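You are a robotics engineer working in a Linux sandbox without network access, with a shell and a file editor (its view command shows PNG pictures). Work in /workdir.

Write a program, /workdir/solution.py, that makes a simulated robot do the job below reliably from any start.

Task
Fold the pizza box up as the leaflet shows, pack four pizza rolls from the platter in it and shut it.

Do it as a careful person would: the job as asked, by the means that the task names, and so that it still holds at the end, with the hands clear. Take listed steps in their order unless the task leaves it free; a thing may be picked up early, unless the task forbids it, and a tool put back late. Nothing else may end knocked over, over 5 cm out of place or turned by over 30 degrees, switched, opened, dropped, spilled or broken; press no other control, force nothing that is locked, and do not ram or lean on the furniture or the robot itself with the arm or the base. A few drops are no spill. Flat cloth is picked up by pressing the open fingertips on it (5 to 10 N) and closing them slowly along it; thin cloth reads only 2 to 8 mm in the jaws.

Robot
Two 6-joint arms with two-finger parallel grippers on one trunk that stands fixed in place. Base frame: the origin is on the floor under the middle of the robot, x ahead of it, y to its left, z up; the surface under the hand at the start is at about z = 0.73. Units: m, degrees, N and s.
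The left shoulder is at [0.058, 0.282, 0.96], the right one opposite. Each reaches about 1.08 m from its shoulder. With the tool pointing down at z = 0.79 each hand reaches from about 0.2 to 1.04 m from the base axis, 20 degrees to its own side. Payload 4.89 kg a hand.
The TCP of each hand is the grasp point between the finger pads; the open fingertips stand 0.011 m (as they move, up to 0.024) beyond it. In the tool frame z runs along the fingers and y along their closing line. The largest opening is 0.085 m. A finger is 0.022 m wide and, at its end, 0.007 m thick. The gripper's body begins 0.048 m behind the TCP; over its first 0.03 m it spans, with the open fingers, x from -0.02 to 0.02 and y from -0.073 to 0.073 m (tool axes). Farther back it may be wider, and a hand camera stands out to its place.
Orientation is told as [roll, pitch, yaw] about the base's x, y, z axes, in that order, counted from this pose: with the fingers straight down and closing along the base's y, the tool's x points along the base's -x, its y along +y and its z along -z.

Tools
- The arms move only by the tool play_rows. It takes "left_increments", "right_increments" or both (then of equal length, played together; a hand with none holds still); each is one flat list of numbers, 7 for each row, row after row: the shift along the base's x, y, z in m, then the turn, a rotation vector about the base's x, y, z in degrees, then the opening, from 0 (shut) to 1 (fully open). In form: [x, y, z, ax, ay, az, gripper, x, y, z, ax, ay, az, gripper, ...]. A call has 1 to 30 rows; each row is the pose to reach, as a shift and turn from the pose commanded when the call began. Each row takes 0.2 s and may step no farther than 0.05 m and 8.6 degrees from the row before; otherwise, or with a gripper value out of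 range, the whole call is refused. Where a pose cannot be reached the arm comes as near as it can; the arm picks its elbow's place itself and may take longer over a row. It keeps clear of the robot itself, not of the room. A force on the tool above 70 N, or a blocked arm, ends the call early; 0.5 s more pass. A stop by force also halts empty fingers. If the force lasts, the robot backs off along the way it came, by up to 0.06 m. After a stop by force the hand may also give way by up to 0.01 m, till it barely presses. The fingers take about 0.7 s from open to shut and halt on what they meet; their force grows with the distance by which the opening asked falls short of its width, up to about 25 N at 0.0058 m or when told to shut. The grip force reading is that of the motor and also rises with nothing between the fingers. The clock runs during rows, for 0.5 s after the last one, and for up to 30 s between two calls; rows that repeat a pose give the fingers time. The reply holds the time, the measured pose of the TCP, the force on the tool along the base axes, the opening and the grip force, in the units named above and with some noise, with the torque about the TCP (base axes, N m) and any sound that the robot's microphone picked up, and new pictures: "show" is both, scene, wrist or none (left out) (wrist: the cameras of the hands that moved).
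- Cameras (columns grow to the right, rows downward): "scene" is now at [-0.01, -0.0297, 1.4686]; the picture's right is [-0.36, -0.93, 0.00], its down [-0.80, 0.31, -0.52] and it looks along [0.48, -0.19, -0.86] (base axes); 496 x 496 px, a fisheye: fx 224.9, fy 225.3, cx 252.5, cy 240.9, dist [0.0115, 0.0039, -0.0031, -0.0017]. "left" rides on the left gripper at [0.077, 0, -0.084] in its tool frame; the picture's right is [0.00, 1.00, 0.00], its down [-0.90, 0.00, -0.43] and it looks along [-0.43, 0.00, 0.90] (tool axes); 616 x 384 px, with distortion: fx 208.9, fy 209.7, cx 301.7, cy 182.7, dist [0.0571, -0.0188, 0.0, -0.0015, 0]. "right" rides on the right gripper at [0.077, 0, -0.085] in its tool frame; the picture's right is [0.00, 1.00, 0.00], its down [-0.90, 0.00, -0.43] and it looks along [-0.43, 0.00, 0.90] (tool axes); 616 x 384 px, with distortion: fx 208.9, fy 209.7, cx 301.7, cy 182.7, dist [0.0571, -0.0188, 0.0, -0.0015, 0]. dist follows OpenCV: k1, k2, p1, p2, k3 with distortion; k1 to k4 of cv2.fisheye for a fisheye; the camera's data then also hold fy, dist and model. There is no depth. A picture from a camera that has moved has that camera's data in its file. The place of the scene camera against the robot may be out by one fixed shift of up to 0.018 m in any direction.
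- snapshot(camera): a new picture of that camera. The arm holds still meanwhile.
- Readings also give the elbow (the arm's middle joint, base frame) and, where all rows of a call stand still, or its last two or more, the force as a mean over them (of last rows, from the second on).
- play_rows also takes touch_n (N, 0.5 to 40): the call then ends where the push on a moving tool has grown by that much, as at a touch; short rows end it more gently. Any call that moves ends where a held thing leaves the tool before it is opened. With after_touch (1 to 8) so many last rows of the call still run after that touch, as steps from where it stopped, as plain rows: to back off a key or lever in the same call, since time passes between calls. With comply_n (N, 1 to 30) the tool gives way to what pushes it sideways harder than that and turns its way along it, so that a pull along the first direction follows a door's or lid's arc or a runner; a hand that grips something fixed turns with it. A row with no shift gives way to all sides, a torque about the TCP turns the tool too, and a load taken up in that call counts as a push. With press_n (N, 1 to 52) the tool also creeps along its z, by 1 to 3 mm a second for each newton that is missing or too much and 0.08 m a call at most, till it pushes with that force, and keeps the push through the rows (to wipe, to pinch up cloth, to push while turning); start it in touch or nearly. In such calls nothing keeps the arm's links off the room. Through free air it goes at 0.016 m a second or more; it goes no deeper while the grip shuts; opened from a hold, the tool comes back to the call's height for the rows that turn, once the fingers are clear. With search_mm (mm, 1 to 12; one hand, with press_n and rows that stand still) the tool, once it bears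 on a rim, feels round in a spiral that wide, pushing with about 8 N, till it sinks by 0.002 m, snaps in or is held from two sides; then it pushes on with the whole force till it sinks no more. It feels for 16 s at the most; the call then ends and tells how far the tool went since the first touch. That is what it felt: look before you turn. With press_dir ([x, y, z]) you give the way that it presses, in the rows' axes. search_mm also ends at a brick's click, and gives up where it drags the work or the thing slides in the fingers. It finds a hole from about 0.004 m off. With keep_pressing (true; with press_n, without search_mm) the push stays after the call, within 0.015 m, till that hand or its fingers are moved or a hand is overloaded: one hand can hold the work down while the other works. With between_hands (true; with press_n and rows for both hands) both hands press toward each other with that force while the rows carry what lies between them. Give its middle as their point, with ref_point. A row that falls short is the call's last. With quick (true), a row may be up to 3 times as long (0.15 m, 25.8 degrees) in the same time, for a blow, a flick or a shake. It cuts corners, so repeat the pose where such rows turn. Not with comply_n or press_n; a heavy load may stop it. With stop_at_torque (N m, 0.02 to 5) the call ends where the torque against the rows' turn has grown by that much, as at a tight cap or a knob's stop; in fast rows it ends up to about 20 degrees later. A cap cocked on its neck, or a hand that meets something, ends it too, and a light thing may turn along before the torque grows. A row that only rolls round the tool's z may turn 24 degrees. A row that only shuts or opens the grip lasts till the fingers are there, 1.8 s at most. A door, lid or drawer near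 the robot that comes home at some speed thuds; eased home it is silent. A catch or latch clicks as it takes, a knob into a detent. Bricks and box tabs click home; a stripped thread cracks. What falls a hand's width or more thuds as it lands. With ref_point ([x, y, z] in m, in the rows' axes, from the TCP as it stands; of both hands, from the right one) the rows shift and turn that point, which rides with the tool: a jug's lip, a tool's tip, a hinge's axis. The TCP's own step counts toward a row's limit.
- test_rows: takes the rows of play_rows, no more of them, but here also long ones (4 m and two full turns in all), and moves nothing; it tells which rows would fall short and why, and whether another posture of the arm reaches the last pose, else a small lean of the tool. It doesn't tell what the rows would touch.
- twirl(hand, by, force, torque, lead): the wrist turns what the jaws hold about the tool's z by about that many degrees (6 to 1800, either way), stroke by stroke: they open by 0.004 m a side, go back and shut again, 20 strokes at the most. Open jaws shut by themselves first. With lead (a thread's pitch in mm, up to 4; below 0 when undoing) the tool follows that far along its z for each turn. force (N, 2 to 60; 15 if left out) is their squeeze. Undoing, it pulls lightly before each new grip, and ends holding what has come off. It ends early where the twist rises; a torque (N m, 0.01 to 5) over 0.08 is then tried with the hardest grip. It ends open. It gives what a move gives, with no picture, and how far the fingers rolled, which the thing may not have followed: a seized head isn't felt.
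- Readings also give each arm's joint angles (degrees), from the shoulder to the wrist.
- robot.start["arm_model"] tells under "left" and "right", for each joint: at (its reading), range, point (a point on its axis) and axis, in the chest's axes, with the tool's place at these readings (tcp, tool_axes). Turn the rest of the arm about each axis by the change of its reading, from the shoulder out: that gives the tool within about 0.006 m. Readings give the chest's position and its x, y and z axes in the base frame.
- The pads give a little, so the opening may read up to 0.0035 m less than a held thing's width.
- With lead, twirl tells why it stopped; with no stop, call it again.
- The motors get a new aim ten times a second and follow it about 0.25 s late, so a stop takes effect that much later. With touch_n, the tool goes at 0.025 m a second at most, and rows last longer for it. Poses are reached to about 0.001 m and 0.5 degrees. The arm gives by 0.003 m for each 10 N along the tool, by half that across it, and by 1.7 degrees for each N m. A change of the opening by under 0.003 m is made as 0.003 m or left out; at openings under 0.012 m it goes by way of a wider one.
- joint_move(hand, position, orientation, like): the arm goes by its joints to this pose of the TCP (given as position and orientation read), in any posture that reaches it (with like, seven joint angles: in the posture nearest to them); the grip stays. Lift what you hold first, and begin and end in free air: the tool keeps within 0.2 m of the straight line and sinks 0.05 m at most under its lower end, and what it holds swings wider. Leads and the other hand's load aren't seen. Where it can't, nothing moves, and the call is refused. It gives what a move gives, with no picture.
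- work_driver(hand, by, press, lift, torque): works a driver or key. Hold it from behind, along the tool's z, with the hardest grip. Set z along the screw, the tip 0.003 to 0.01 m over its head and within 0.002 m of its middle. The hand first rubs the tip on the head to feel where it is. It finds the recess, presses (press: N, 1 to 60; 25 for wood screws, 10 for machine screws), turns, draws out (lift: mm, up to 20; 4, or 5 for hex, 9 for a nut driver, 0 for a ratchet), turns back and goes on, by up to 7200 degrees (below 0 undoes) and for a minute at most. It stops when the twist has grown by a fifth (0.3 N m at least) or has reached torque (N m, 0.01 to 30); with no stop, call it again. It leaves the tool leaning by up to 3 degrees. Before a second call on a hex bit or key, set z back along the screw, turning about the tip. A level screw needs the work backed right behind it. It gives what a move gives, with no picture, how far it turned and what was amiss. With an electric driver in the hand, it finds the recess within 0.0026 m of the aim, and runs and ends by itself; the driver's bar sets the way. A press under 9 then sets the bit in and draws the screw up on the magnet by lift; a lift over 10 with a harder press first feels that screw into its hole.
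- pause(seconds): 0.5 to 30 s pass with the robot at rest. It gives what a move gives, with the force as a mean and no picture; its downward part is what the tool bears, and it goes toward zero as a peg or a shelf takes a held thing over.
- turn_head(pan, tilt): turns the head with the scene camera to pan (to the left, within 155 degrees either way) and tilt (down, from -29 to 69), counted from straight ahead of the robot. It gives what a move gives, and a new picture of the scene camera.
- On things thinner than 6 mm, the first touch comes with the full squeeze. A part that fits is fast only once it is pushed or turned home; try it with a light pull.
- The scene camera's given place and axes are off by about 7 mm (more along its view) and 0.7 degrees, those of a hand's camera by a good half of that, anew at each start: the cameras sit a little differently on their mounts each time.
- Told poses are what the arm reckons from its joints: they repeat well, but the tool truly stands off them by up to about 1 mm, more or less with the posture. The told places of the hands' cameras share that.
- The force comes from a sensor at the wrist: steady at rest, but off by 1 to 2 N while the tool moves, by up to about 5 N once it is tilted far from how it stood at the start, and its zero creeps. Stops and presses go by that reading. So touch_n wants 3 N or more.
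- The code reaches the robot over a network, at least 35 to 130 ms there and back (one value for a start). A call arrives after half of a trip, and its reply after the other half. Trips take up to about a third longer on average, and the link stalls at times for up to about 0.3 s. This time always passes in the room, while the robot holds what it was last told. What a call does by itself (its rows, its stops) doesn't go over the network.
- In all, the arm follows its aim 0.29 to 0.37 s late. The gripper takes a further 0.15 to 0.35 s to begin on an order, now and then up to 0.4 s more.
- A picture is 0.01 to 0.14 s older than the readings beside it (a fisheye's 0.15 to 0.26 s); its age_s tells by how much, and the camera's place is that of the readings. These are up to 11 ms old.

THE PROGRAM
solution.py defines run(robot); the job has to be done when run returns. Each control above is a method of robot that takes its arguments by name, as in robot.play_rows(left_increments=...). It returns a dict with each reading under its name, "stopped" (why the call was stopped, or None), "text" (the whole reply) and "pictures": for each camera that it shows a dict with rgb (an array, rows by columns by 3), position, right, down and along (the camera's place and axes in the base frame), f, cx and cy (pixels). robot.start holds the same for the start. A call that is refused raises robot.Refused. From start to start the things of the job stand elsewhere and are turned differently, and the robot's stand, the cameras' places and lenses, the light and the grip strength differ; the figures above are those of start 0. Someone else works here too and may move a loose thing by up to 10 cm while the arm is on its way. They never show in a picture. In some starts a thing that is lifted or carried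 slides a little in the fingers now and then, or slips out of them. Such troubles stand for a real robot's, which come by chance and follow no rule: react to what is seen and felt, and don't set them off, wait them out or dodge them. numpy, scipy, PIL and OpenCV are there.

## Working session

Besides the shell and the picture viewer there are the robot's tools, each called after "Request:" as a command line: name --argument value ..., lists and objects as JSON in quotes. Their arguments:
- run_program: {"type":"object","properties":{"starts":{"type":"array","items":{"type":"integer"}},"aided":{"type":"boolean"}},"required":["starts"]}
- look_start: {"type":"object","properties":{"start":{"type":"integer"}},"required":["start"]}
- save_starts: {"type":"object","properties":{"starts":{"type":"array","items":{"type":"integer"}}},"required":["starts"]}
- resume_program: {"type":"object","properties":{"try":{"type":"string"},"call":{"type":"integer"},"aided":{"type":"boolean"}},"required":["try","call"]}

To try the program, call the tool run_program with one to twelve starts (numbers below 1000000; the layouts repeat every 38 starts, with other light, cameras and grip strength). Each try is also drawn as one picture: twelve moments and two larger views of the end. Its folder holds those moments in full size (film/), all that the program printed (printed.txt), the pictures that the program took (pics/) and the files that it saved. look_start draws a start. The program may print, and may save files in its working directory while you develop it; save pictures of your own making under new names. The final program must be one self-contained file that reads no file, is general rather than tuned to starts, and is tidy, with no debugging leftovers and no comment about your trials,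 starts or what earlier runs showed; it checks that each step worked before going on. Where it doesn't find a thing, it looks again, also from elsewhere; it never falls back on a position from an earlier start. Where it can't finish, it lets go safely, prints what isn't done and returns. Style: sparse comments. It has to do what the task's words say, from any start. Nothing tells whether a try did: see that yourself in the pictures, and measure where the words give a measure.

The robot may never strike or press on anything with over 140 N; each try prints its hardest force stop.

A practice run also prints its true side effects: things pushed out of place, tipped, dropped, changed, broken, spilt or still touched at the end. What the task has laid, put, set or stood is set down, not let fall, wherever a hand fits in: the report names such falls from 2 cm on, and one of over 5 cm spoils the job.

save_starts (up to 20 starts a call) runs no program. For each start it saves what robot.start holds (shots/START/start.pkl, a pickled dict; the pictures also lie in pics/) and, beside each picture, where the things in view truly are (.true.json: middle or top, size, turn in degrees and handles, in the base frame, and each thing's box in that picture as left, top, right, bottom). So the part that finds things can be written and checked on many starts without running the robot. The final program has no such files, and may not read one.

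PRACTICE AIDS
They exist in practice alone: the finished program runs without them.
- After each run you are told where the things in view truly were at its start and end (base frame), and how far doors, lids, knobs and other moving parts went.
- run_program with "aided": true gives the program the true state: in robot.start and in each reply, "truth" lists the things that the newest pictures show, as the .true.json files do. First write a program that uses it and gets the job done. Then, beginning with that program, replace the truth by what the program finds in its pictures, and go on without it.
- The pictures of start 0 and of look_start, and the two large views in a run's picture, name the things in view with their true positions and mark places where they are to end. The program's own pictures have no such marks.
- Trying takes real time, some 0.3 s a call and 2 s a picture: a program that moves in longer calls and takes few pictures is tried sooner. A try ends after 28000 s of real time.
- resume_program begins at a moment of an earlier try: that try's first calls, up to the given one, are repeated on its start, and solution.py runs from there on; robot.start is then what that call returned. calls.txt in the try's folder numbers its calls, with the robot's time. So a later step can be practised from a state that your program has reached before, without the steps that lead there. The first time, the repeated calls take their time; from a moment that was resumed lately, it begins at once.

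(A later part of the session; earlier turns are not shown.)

```bash
cd /workdir && ls && wc -l src/*.py && cat build.sh
```

```text
__pycache__
build.sh
cam.py
dev.py
ed.py
ev.py
exp1.py
lib0.py
mv.sh
pics
rolltest.py
runs
sheet.py
shots
solution.py
src
start0
t1.py
t2.py
t3.py
t4.py
tmp
  190 src/a_model.py
  268 src/b_vision.py
  183 src/c_plan.py
  108 src/d_hands.py
  173 src/e_bench.py
   99 src/f_setup.py
  185 src/g_fold.py
  166 src/h_pack.py
   96 src/i_shut.py
   44 src/y_run.py
  147 src/z_dev.py
 1659 total
#!/bin/bash
# [PEEK=fn,fn ROWS=5 ONCE=1] build.sh final | build.sh dev [until] [cheat] [runNo stage]
cd /workdir
cat src/[a-y]_*.py > solution.py
if [ "$1" = dev ]; then
  R=None; if [ -n "$4" ]; then R="'$(ls -d /workdir/runs/$4_* | grep "start${S}" | head -1)/state$(printf %02d $5).pkl'"; python3 -c "
import pickle;print('resume',$R,'call',pickle.load(open($R,'rb'))['calls'])"; fi
  printf "\nUNTIL, CHEAT, RESUME, PEEK, PEEK_ROWS, ONCE = ${2:-99}, ${3:-0}, $R, '$PEEK'.split(','), ${ROWS:-30}, ${ONCE:-0}\n" >> solution.py
  cat src/z_dev.py >> solution.py
fi
python3 -m py_compile solution.py && wc -l solution.py
```

```bash
cd /workdir && cat src/a_model.py src/b_vision.py
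```

```text
"""Fold a flat pizza box as its leaflet shows, pack four pizza rolls into it and shut it.

The box frame lies on the table under the middle of the base, with y toward the lid. The left hand
works on the front half of the box and the right hand on the back half; one holds while the other folds.
"""
import itertools
import re

import cv2
import numpy as np
from scipy.spatial.transform import Rotation

LEFT, RIGHT = 'left', 'right'
TABLE = 0.73
CARD = 0.003
HALF_X, HALF_Y = 0.0865, 0.0915
WALL = 0.051
EAR_Y = 0.088
LID_X, LID_LENGTH = 0.082, 0.173
LID_END = HALF_Y + WALL + LID_LENGTH
WING, FLAP = 0.043, 0.0425
FRONT_END = 0.1995
ROLL_RADIUS, ROLL_FOOT, ROLL_HEIGHT = 0.027, 0.004, 0.022
X, Y, Z = np.eye(3)


class Setback(Exception):
    """A step did not work out, but may be tried again."""


def sin(degrees):
    return np.sin(np.radians(degrees))


def cos(degrees):
    return np.cos(np.radians(degrees))


def wrap(degrees):
    return (degrees + 180) % 360 - 180


def unit(v):
    return v / (np.linalg.norm(v, axis=-1, keepdims=True) + 1e-12)


def turn(axis, degrees):
    return Rotation.from_rotvec(np.multiply.outer(np.radians(degrees), axis)).as_matrix()


def grid(*axes):
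    return np.stack(np.meshgrid(*axes, indexing='ij'), -1).reshape(-1, len(axes))


def span(reach, step):
    count = int(round(reach / step))
    return np.arange(-count, count + 1) * step


def place(pose, points):
    """Box-frame points in the base frame, for one pose (x, y, yaw) or an array of them."""
    pose, points = np.asarray(pose, float), np.asarray(points, float)
    x, y, yaw = (pose[..., i].reshape(pose.shape[:-1] + (1,) * (points.ndim - 1)) for i in range(3))
    c, s = cos(yaw), sin(yaw)
    u, v, w = points[..., 0], points[..., 1], points[..., 2]
    return np.stack(np.broadcast_arrays(x + c * u - s * v, y + s * u + c * v, TABLE + w), -1)


# ---------------------------------------------------------------- the box

class Panel:
    """A convex piece of card, given where it lies in the flat blank."""

    def __init__(self, parent, hinge, outward, outline):
        self.parent = parent
        self.pivot = np.array([*np.multiply(outward, hinge), CARD / 2])
        self.axis = np.cross([*outward, 0.0], Z)
        outline = np.array(outline, np.float32)
        corners = outline[cv2.convexHull(outline, returnPoints=False)[:, 0]].astype(float)
        self.corners = np.c_[corners, np.zeros(len(corners))]
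        sides = np.roll(self.corners, -1, 0) - self.corners
        normals = np.cross(unit(sides), Z)
        self.normals = np.vstack([normals, Z, -Z])
        self.offsets = np.r_[(normals * self.corners).sum(1), CARD, 0.0]
        self.beyond = self.corners + sides / 2 + normals * 0.001 + Z * CARD / 2
        self.white = np.ones(len(self.normals), bool)
        counts = (np.linalg.norm(sides, axis=1) / 0.006).astype(int)
        side = np.repeat(np.arange(len(sides)), counts)
        along = np.concatenate([(np.arange(n) + 1.0) / (n + 1) for n in counts])
        self.rim = self.corners[side] + sides[side] * along[:, None]
        self.rim_normals = normals[side]
        face = self.corners.mean(0) + grid(span(0.1, 0.008), span(0.1, 0.008), [CARD / 2])
        self.face = face[self.holds(face)]

    def holds(self, points):
        return (points @ self.normals.T <= self.offsets).all(1)


def lay_out_blank():
    def band(near, far, near_half, far_half=None):
        return [(s * half, y) for s in (-1, 1) for half, y in ((near_half, near), (far_half or near_half, far))]

    def mirrored(points, sx, sy=1):
        return [(sx * x, sy * y) for x, y in points]

    panels = {
        'base': Panel(None, -HALF_Y, (0, -1), band(-HALF_Y, HALF_Y, HALF_X)),
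        'front': Panel('base', HALF_Y, (0, -1), band(-HALF_Y, -0.1427, HALF_X, 0.088)),
        'top': Panel('front', 0.1427, (0, -1), band(-0.1427, -0.1495, 0.084)),
        'inner': Panel('top', 0.1495, (0, -1), band(-0.1495, -FRONT_END, 0.084, 0.081)),
        'back': Panel(None, HALF_Y, (0, 1), band(HALF_Y, HALF_Y + WALL, 0.086)),
        'lid': Panel('back', HALF_Y + WALL, (0, 1), band(HALF_Y + WALL, LID_END, LID_X)),
        'flap': Panel('lid', LID_END, (0, 1), band(LID_END, LID_END + FLAP, 0.077, 0.066)),
    }
    side = [(HALF_X, -EAR_Y), (HALF_X + WALL, -EAR_Y), (HALF_X + WALL, EAR_Y), (HALF_X, EAR_Y)]
    wing = [(LID_X, 0.147), (0.093, 0.152), (0.106, 0.163), (0.116, 0.177), (0.125, 0.196), (0.125, 0.292),
            (LID_X, 0.309)]
    tab = [(0.03, -FRONT_END), (0.063, -FRONT_END), (0.062, -0.2025), (0.031, -0.2025)]
    for sx in (-1, 1):
        panels['side', sx] = Panel('base', HALF_X, (sx, 0), mirrored(side, sx))
        panels['wing', sx] = Panel('lid', LID_X, (sx, 0), mirrored(wing, sx))
        panels['tab', sx] = Panel('inner', FRONT_END, (0, -1), mirrored(tab, sx))
        for sy, end in ((-1, 0.149), (1, 0.1468)):
            ear = [(0.09, EAR_Y), (0.1357, EAR_Y), (0.1357, end - 0.017), (0.126, end), (0.09, end)]
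            panels['ear', sx, sy] = Panel(('side', sx), EAR_Y, (0, sy), mirrored(ear, sx, sy))
    for panel in panels.values():
        panel.white[:-2] = np.any([other.holds(panel.beyond) for other in panels.values()], 0)
    return panels


PANELS = lay_out_blank()
SIDES = [('side', sx) for sx in (-1, 1)]
WINGS = [('wing', sx) for sx in (-1, 1)]
EARS = [('ear', sx, sy) for sx in (-1, 1) for sy in (-1, 1)]
LATCHED = {'front': 90.0, 'top': 80.0, 'inner': 99.0, ('side', -1): 89.8, ('side', 1): 89.8,
           ('ear', -1, -1): 90.0, ('ear', 1, -1): 90.0}


def carried_by(name):
    """The panel and all that hangs on it."""
    return [name] + [n for child, panel in PANELS.items() if panel.parent == name for n in carried_by(child)]


class Box:
    """Pose (x, y, yaw) and the fold angle of each panel; base and back wall count from the table."""

    def __init__(self, pose, angles=None):
        self.pose = np.array(pose, float)
        self.angles = dict(angles or dict.fromkeys(PANELS, 0.0))

    def changed(self, angles):
        return Box(self.pose, {**self.angles, **angles})

    def latched(self):
        return all(self.angles[name] == angle for name, angle in LATCHED.items())

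    def springy(self):
        """The panels that have been bent and that nothing holds."""
        held = LATCHED if self.latched() else ()
        return [name for name, angle in self.angles.items() if angle and name not in held]

    def frames(self):
        """Rotation and shift that take each panel from the flat blank to the base frame."""
        frames, flat = {}, (turn(Z, self.pose[2]), np.array([*self.pose[:2], TABLE]))
        for name, panel in PANELS.items():
            rotation, shift = frames.get(panel.parent, flat)
            folded = rotation @ turn(panel.axis, self.angles[name])
            frames[name] = folded, shift + (rotation - folded) @ panel.pivot
        return frames

    def point(self, name, point):
        """Box-frame place of a point of the flat blank that rides on a panel."""
        rotation, shift = Box((0, 0, 0), self.angles).frames()[name]
        return np.asarray(point, float) @ rotation.T + shift - Z * TABLE


def cast(frames, origin, rays):
    """Distance to the card along each ray, and whether a white face rather than a cut edge is hit."""
    depth, white = np.full(len(rays), np.inf), np.zeros(len(rays), bool)
    for name, (rotation, shift) in frames.items():
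        panel = PANELS[name]
        normals = panel.normals @ rotation.T
        slope = normals @ rays.T + 1e-12
        reach = (panel.offsets + normals @ (shift - origin))[:, None] / slope
        entries = np.where(slope < 0, reach, -np.inf)
        entry = entries.max(0)
        hit = (entry > 0) & (entry < depth) & (entry < np.where(slope > 0, reach, np.inf).min(0))
        depth[hit], white[hit] = entry[hit], panel.white[entries[:, hit].argmax(0)]
    return depth, white


# ---------------------------------------------------------------- seeing

def is_wood(rgb, level):
    r, g, b = np.moveaxis(rgb, -1, 0)
    return (r > 0.3 * level) & (r - b > 0.23 * r) & (g - b > 0.33 * (r - b)) & (g - b < 0.9 * (r - b))


def is_roll(rgb, level):
    r, g, b = np.moveaxis(rgb, -1, 0)
    return (r > 0.15 * level) & (r - b > 0.5 * r) & (g < (0.59 + 0.17 * r / level) * r)


def is_blue(rgb, level):
    r, g, b = np.moveaxis(rgb, -1, 0)
    return (b > 0.3 * level) & (b - r > 0.17 * b) & (g > r)


class Camera:
    """What has been learnt of a camera: its error of place (m) and turn (degrees), and its colour cast."""

    def __init__(self, name):
        self.name, self.mount, self.tint = name, np.zeros(6), np.ones(3, np.float32)

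    def balance(self, picture, box):
        view = View(self, picture)
        card = place(box.pose, grid(span(0.07, 0.01), np.arange(-0.08, 0.3, 0.01), [CARD]))
        rgb = view.sample(view.project(card)[None], view.rgb)[0]
        rgb = rgb[rgb.min(1) > 0.6 * view.level]
        if len(rgb) > 30:
            self.tint = self.tint * np.median(rgb / rgb.mean(1, keepdims=True), 0)


class View:
    """A picture, prepared for finding white card in it."""

    def __init__(self, camera, picture):
        self.name, self.mount, self.picture = camera.name, camera.mount, picture
        self.rgb = cv2.GaussianBlur(picture['rgb'].astype(np.float32), (0, 0), 0.6) / camera.tint
        high, low = self.rgb.max(2), self.rgb.min(2)
        self.level = level = np.percentile(high, 95)
        dark = (high < 0.24 * level).astype(np.uint8)
        dark = cv2.morphologyEx(dark, cv2.MORPH_OPEN, np.ones((5, 5), np.uint8))
        self.hidden = cv2.dilate(dark, np.ones((7, 7), np.uint8)) > 0
        self.whiteness = np.where(self.hidden, np.nan, low / (high + 0.17 * level)).astype(np.float32)

    def camera(self):
        axes = np.array([self.picture[k] for k in ('right', 'down', 'along')], float).T
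        return np.array(self.picture['position']) + axes @ self.mount[:3], axes @ turn(self.mount[3:], 1.0)

    def project(self, points):
        origin, axes = self.camera()
        x, y, z = np.moveaxis((points - origin) @ axes, -1, 0)
        k = self.picture['dist']
        if self.picture['model'] == 'fisheye':
            radius = np.hypot(x, y) + 1e-12
            angle = np.arctan2(radius, z)
            a = angle * angle
            scale = angle * (1 + a * (k[0] + a * (k[1] + a * (k[2] + a * k[3])))) / radius
            x, y = x * scale, y * scale
        else:
            z = np.maximum(z, 1e-4)
            x, y = x / z, y / z
            r = np.minimum(x * x + y * y, 3.6)
            scale = 1 + r * (k[0] + r * (k[1] + r * k[4]))
            x, y = (x * scale + 2 * k[2] * x * y + k[3] * (r + 2 * x * x),
                    y * scale + 2 * k[3] * x * y + k[2] * (r + 2 * y * y))
        pixels = np.stack([self.picture['cx'] + self.picture['f'] * x, self.picture['cy'] + self.picture['fy'] * y], -1)
        return np.clip(pixels, -1e4, 1e4)

    def sample(self, pixels, image=None):
        """Image values at a 2-d array of pixels; nan outside the picture."""
        image = self.whiteness if image is None else image
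        if not pixels.size:
            return np.zeros(pixels.shape[:-1] + image.shape[2:], np.float32)
        return cv2.remap(image, pixels.astype(np.float32), None, cv2.INTER_LINEAR, borderValue=(np.nan,) * 4)


class Outline:
    """The points of a box at which a view should show a white face ending.

    Offsets from them count in pixels, or in 0.8 mm where the card is so near that this is more.
    """

    def __init__(self, view, box, names=PANELS):
        self.view = view
        frames = box.frames()
        origin, _ = view.camera()
        self.names = list(names)
        local, world, tangents, outward, owner = [], [], [], [], []
        for index, name in enumerate(self.names):
            panel, (rotation, shift) = PANELS[name], frames[name]
            rim = panel.rim + Z * CARD * (((origin - shift) @ rotation)[2] > CARD / 2)
            local.append(rim)
            world.append(rim @ rotation.T + shift)
            tangents.append(np.cross(Z, panel.rim_normals) @ rotation.T)
            outward.append(panel.rim_normals @ rotation.T)
            owner.append(np.full(len(rim), index))
        local, world, tangents, outward, owner = map(np.concatenate, (local, world, tangents, outward, owner))
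        distance = np.linalg.norm(world - origin, axis=1)
        rays = (world - origin) / distance[:, None]
        across = unit(np.cross(rays, tangents))
        across *= np.sign((across * outward).sum(1, keepdims=True))
        grain = np.maximum(1, 0.0008 * view.picture['f'] / distance)[:, None]
        offsets = np.array([-2.2, -0.2, 0.5, 1.5, 6.0])[:, None, None] * grain / view.picture['f']
        depth, white = cast(frames, origin, (rays + offsets * across).reshape(-1, 3))
        depth, white = depth.reshape(5, -1), white.reshape(5, -1)
        keep = white[0] & white[1] & (depth[1] > distance - 0.005) & ~white[2] & ~white[3]
        self.local, self.owner, self.world = local[keep], owner[keep], world[keep]
        self.across, self.free = across[keep], ~white[4][keep]
        self.pixels = view.project(self.world)
        along = unit(view.project(self.world + tangents[keep] * 1e-4) - self.pixels)
        self.normals = along[:, ::-1] * [1, -1]
        beside = view.project(self.world + self.across * 1e-4) - self.pixels
        self.normals *= np.sign((self.normals * beside).sum(1, keepdims=True)) * grain[keep]

    def moved(self, frames):
        """How far along their normals the points lie elsewhere with these frames."""
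        rotations = np.array([frames[name][0] for name in self.names])[self.owner]
        shifts = np.array([frames[name][1] for name in self.names])[self.owner]
        world = np.einsum('nij,nj->ni', rotations, self.local) + shifts
        return ((self.view.project(world) - self.pixels) * self.normals).sum(1) / ((self.normals ** 2).sum(1) + 1e-9)

    def match(self, reach):
        """Offset to the best step from white within reach; nan where there is none."""
        steps = span(reach + 2.0, 0.5)
        pixels = self.pixels[:, None] + steps[:, None] * self.normals[:, None]
        beside = 1.2 * self.normals[:, None, ::-1] * [1, -1]
        profile = sum(self.view.sample(pixels + s * beside) for s in (-1, 0, 1)) / 3
        self.seen = np.isfinite(profile[:, np.abs(steps) <= 2]).all(1)
        drop = np.nan_to_num(profile[:, :-6] - profile[:, 6:] + profile[:, 1:-5] - profile[:, 5:-1]) / 2
        steps = steps[3:-3]
        before, middle, after = drop[:, :-2], drop[:, 1:-1], drop[:, 2:]
        peaks = (middle >= before) & (middle > after) & (middle > 0.07) & (profile[:, :-8] > 0.42)
        merit = np.where(peaks, np.minimum(middle, 0.2) * (1 - 0.5 * np.abs(steps[1:-1]) / reach), 0)
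        best = (np.arange(len(drop)), merit.argmax(1))
        fine = 0.25 * (before - after)[best] / np.minimum((before - 2 * middle + after)[best], -1e-6)
        return np.where(self.seen & (merit[best] > 0), steps[1:-1][best[1]] + fine, np.nan)


def agreement(views, box, names=PANELS, tolerance=1.2):
    """How many outline points of the named panels are confirmed, and how many are in sight."""
    found = seen = 0
    for view in views:
        outline = Outline(view, box, names)
        found += np.sum(np.abs(outline.match(tolerance + 1)) < tolerance)
        seen += outline.seen.sum()
    return int(found), int(seen)


def fit(views, box, free=(), reaches=(10, 6, 4, 2.5, 2), moves=True, mounts=()):
    """The box with its pose, its free angles and the given camera mounts adjusted to the edges seen."""
    free = list(free)
    start = np.concatenate([box.pose, [box.angles[name] for name in free], *mounts])
    steps = np.array([1e-4, 1e-4, 0.05] + [0.1] * len(free) + ([1e-4] * 3 + [0.03] * 3) * len(mounts))
    doubt = np.array(([0.01, 0.01, 3.0] if moves else [1e-4, 1e-4, 0.03]) + [6.0] * len(free)
                     + ([0.002] * 3 + [0.2] * 3) * len(mounts))
    start[3 + len(free):] = 0
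    values = np.concatenate([start[:3 + len(free)], *mounts])

    def apply(v):
        for i, mount in enumerate(mounts):
            mount[:] = v[3 + len(free) + 6 * i:][:6]
        return Box(v[:3], {**box.angles, **dict(zip(free, v[3:]))})

    for reach in reaches:
        outlines = [Outline(view, apply(values)) for view in views]
        offsets = np.concatenate([outline.match(reach) for outline in outlines])
        columns = []
        for change in np.diag(steps):
            frames = apply(values + change).frames()
            columns.append(np.concatenate([outline.moved(frames) for outline in outlines]))
        good = np.isfinite(offsets)
        slopes, offsets = (np.array(columns).T / steps)[good], offsets[good]
        change = np.zeros(len(values))
        for scale in np.geomspace(reach, max(0.5, reach / 6), 6):
            weights = 0.5 / (1 + ((offsets - slopes @ change) / scale) ** 2) ** 2
            normal = slopes.T @ (slopes * weights[:, None]) + np.diag(doubt ** -2)
            change = np.linalg.solve(normal, slopes.T @ (weights * offsets) + (start - values) / doubt ** 2)
        values = values + change
    return apply(values)


def sweep(views, box, poses, width):
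    """Contrast of the box's silhouette, taken width (m) to either side, at each of many poses."""
    total = np.zeros(len(poses))
    for view in views:
        outline = Outline(view, box)
        chosen = np.flatnonzero(outline.free)
        chosen = chosen[::len(chosen) // 70 + 1]
        rotation = turn(Z, box.pose[2])
        points = (outline.world[chosen] - place(box.pose, [0, 0, 0])) @ rotation
        across = outline.across[chosen] @ rotation * width
        for part in np.array_split(np.arange(len(poses)), len(poses) // 4000 + 1):
            inside, outside = (view.sample(view.project(place(poses[part], points + s * across))) for s in (-1, 1))
            contrast = np.clip(inside - outside, -0.2, 0.2) - 0.05 - 0.5 * np.maximum(0, 0.55 - inside)
            total[part] += np.nansum(contrast, 1)
    return total


def search(views, box, reach, yaw_reach):
    """The best pose for the box within reach (m) and yaw_reach (degrees) of where it is supposed."""
    poses = box.pose + grid(span(reach, 0.02), span(reach, 0.02), span(yaw_reach, 8))
    scores = sweep(views, box, poses, 0.014)
    results = []
    for _ in range(4):
        pose = poses[scores.argmax()]
        near = pose + grid(span(0.018, 0.006), span(0.018, 0.006), span(8, 2))
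        near_scores = sweep(views, Box(pose, box.angles), near, 0.006)
        results.append((near_scores.max(), near[near_scores.argmax()]))
        alike = (np.abs(poses[:, :2] - pose[:2]).max(1) < 0.03) & (np.abs(wrap(poses[:, 2] - pose[2])) < 12)
        scores[alike] = -np.inf
    return Box(max(results, key=lambda result: result[0])[1], box.angles)


def likely_folds(name):
    """The states in which a panel that was worked on may have been left."""
    if name == 'front':
        lying = [(0, top, 4) for top in range(0, 105, 5)] + [(0, 0, inner) for inner in range(0, 105, 5)]
        raised = [(front, top, inner) for front in range(15, 70, 5)
                  for top, inner in ((35, 4), (46, 4), (50, 22), (59, 40), (50, 52))]
        return [LATCHED] + [dict(zip(('front', 'top', 'inner'), angles)) for angles in lying + raised]
    if name == 'back':
        return [{'base': 0, 'back': total - 0.77 * lid, 'lid': lid} for lid in (0, 9, 18, 30, 45)
                for total in np.arange(0.77 * lid, 92 + 0.77 * lid, 2.5)]
    if name == 'base':
        return [{name: angle} for angle in np.arange(0, 16, 1.5)]
    return [{name: angle} for angle in range(-24 if name in EARS else 0, 124 if name == 'flap' else 104, 4)]


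def cover(view, box, names):
    """White minus wood where the named panels would be the only card in sight."""
    frames, origin = box.frames(), view.camera()[0]
    points = np.vstack([PANELS[name].face @ frames[name][0].T + frames[name][1] for name in names])
    normals = np.vstack([np.tile(frames[name][0][:, 2], (len(PANELS[name].face), 1)) for name in names])
    rays, pixels = unit(points - origin), view.project(points)[None]
    alone = np.isinf(cast({name: frame for name, frame in frames.items() if name not in names}, origin, rays)[0])
    evidence = 1.0 * (view.sample(pixels)[0] > 0.6) - is_wood(view.sample(pixels, view.rgb)[0], view.level)
    return (evidence * np.abs((rays * normals).sum(1)))[alone].sum()


def scan(views, box, name):
    """The box with the state of one panel that the views bear out best."""
    def merit(angles):
        candidate, names = box.changed(angles), carried_by(name)
        found, seen = agreement(views, candidate, names, tolerance=2.5)
        return (found - 0.25 * seen + sum(cover(view, candidate, names) for view in views)
                - 0.15 * sum(abs(angle - box.angles[n]) for n, angle in angles.items()))

    return box.changed(max([{}] + likely_folds(name), key=merit))


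def track(views, box, unsure=(), tolerance=2.0):
    """The box as the views show it, with the unsure panels looked for afresh; None if they do not confirm it."""
    best, best_merit = None, 0
    for reach in (0, 0.12):
        guess = search(views, box, reach, 32) if reach else box
        guess = fit(views, guess, reaches=np.array([6, 2]) + tolerance)
        for name in PANELS:
            if name in unsure:
                guess = scan(views, guess, name)
        guess = fit(views, guess, guess.springy(), reaches=np.array([4, 2, 0.5, 0]) + tolerance)
        found, seen = agreement(views, guess, tolerance=tolerance)
        if found > 30 and found - 0.5 * seen > best_merit:
            best, best_merit = guess, found - 0.5 * seen + 5
        if found > max(30, 0.8 * seen):
            break
    return best
```

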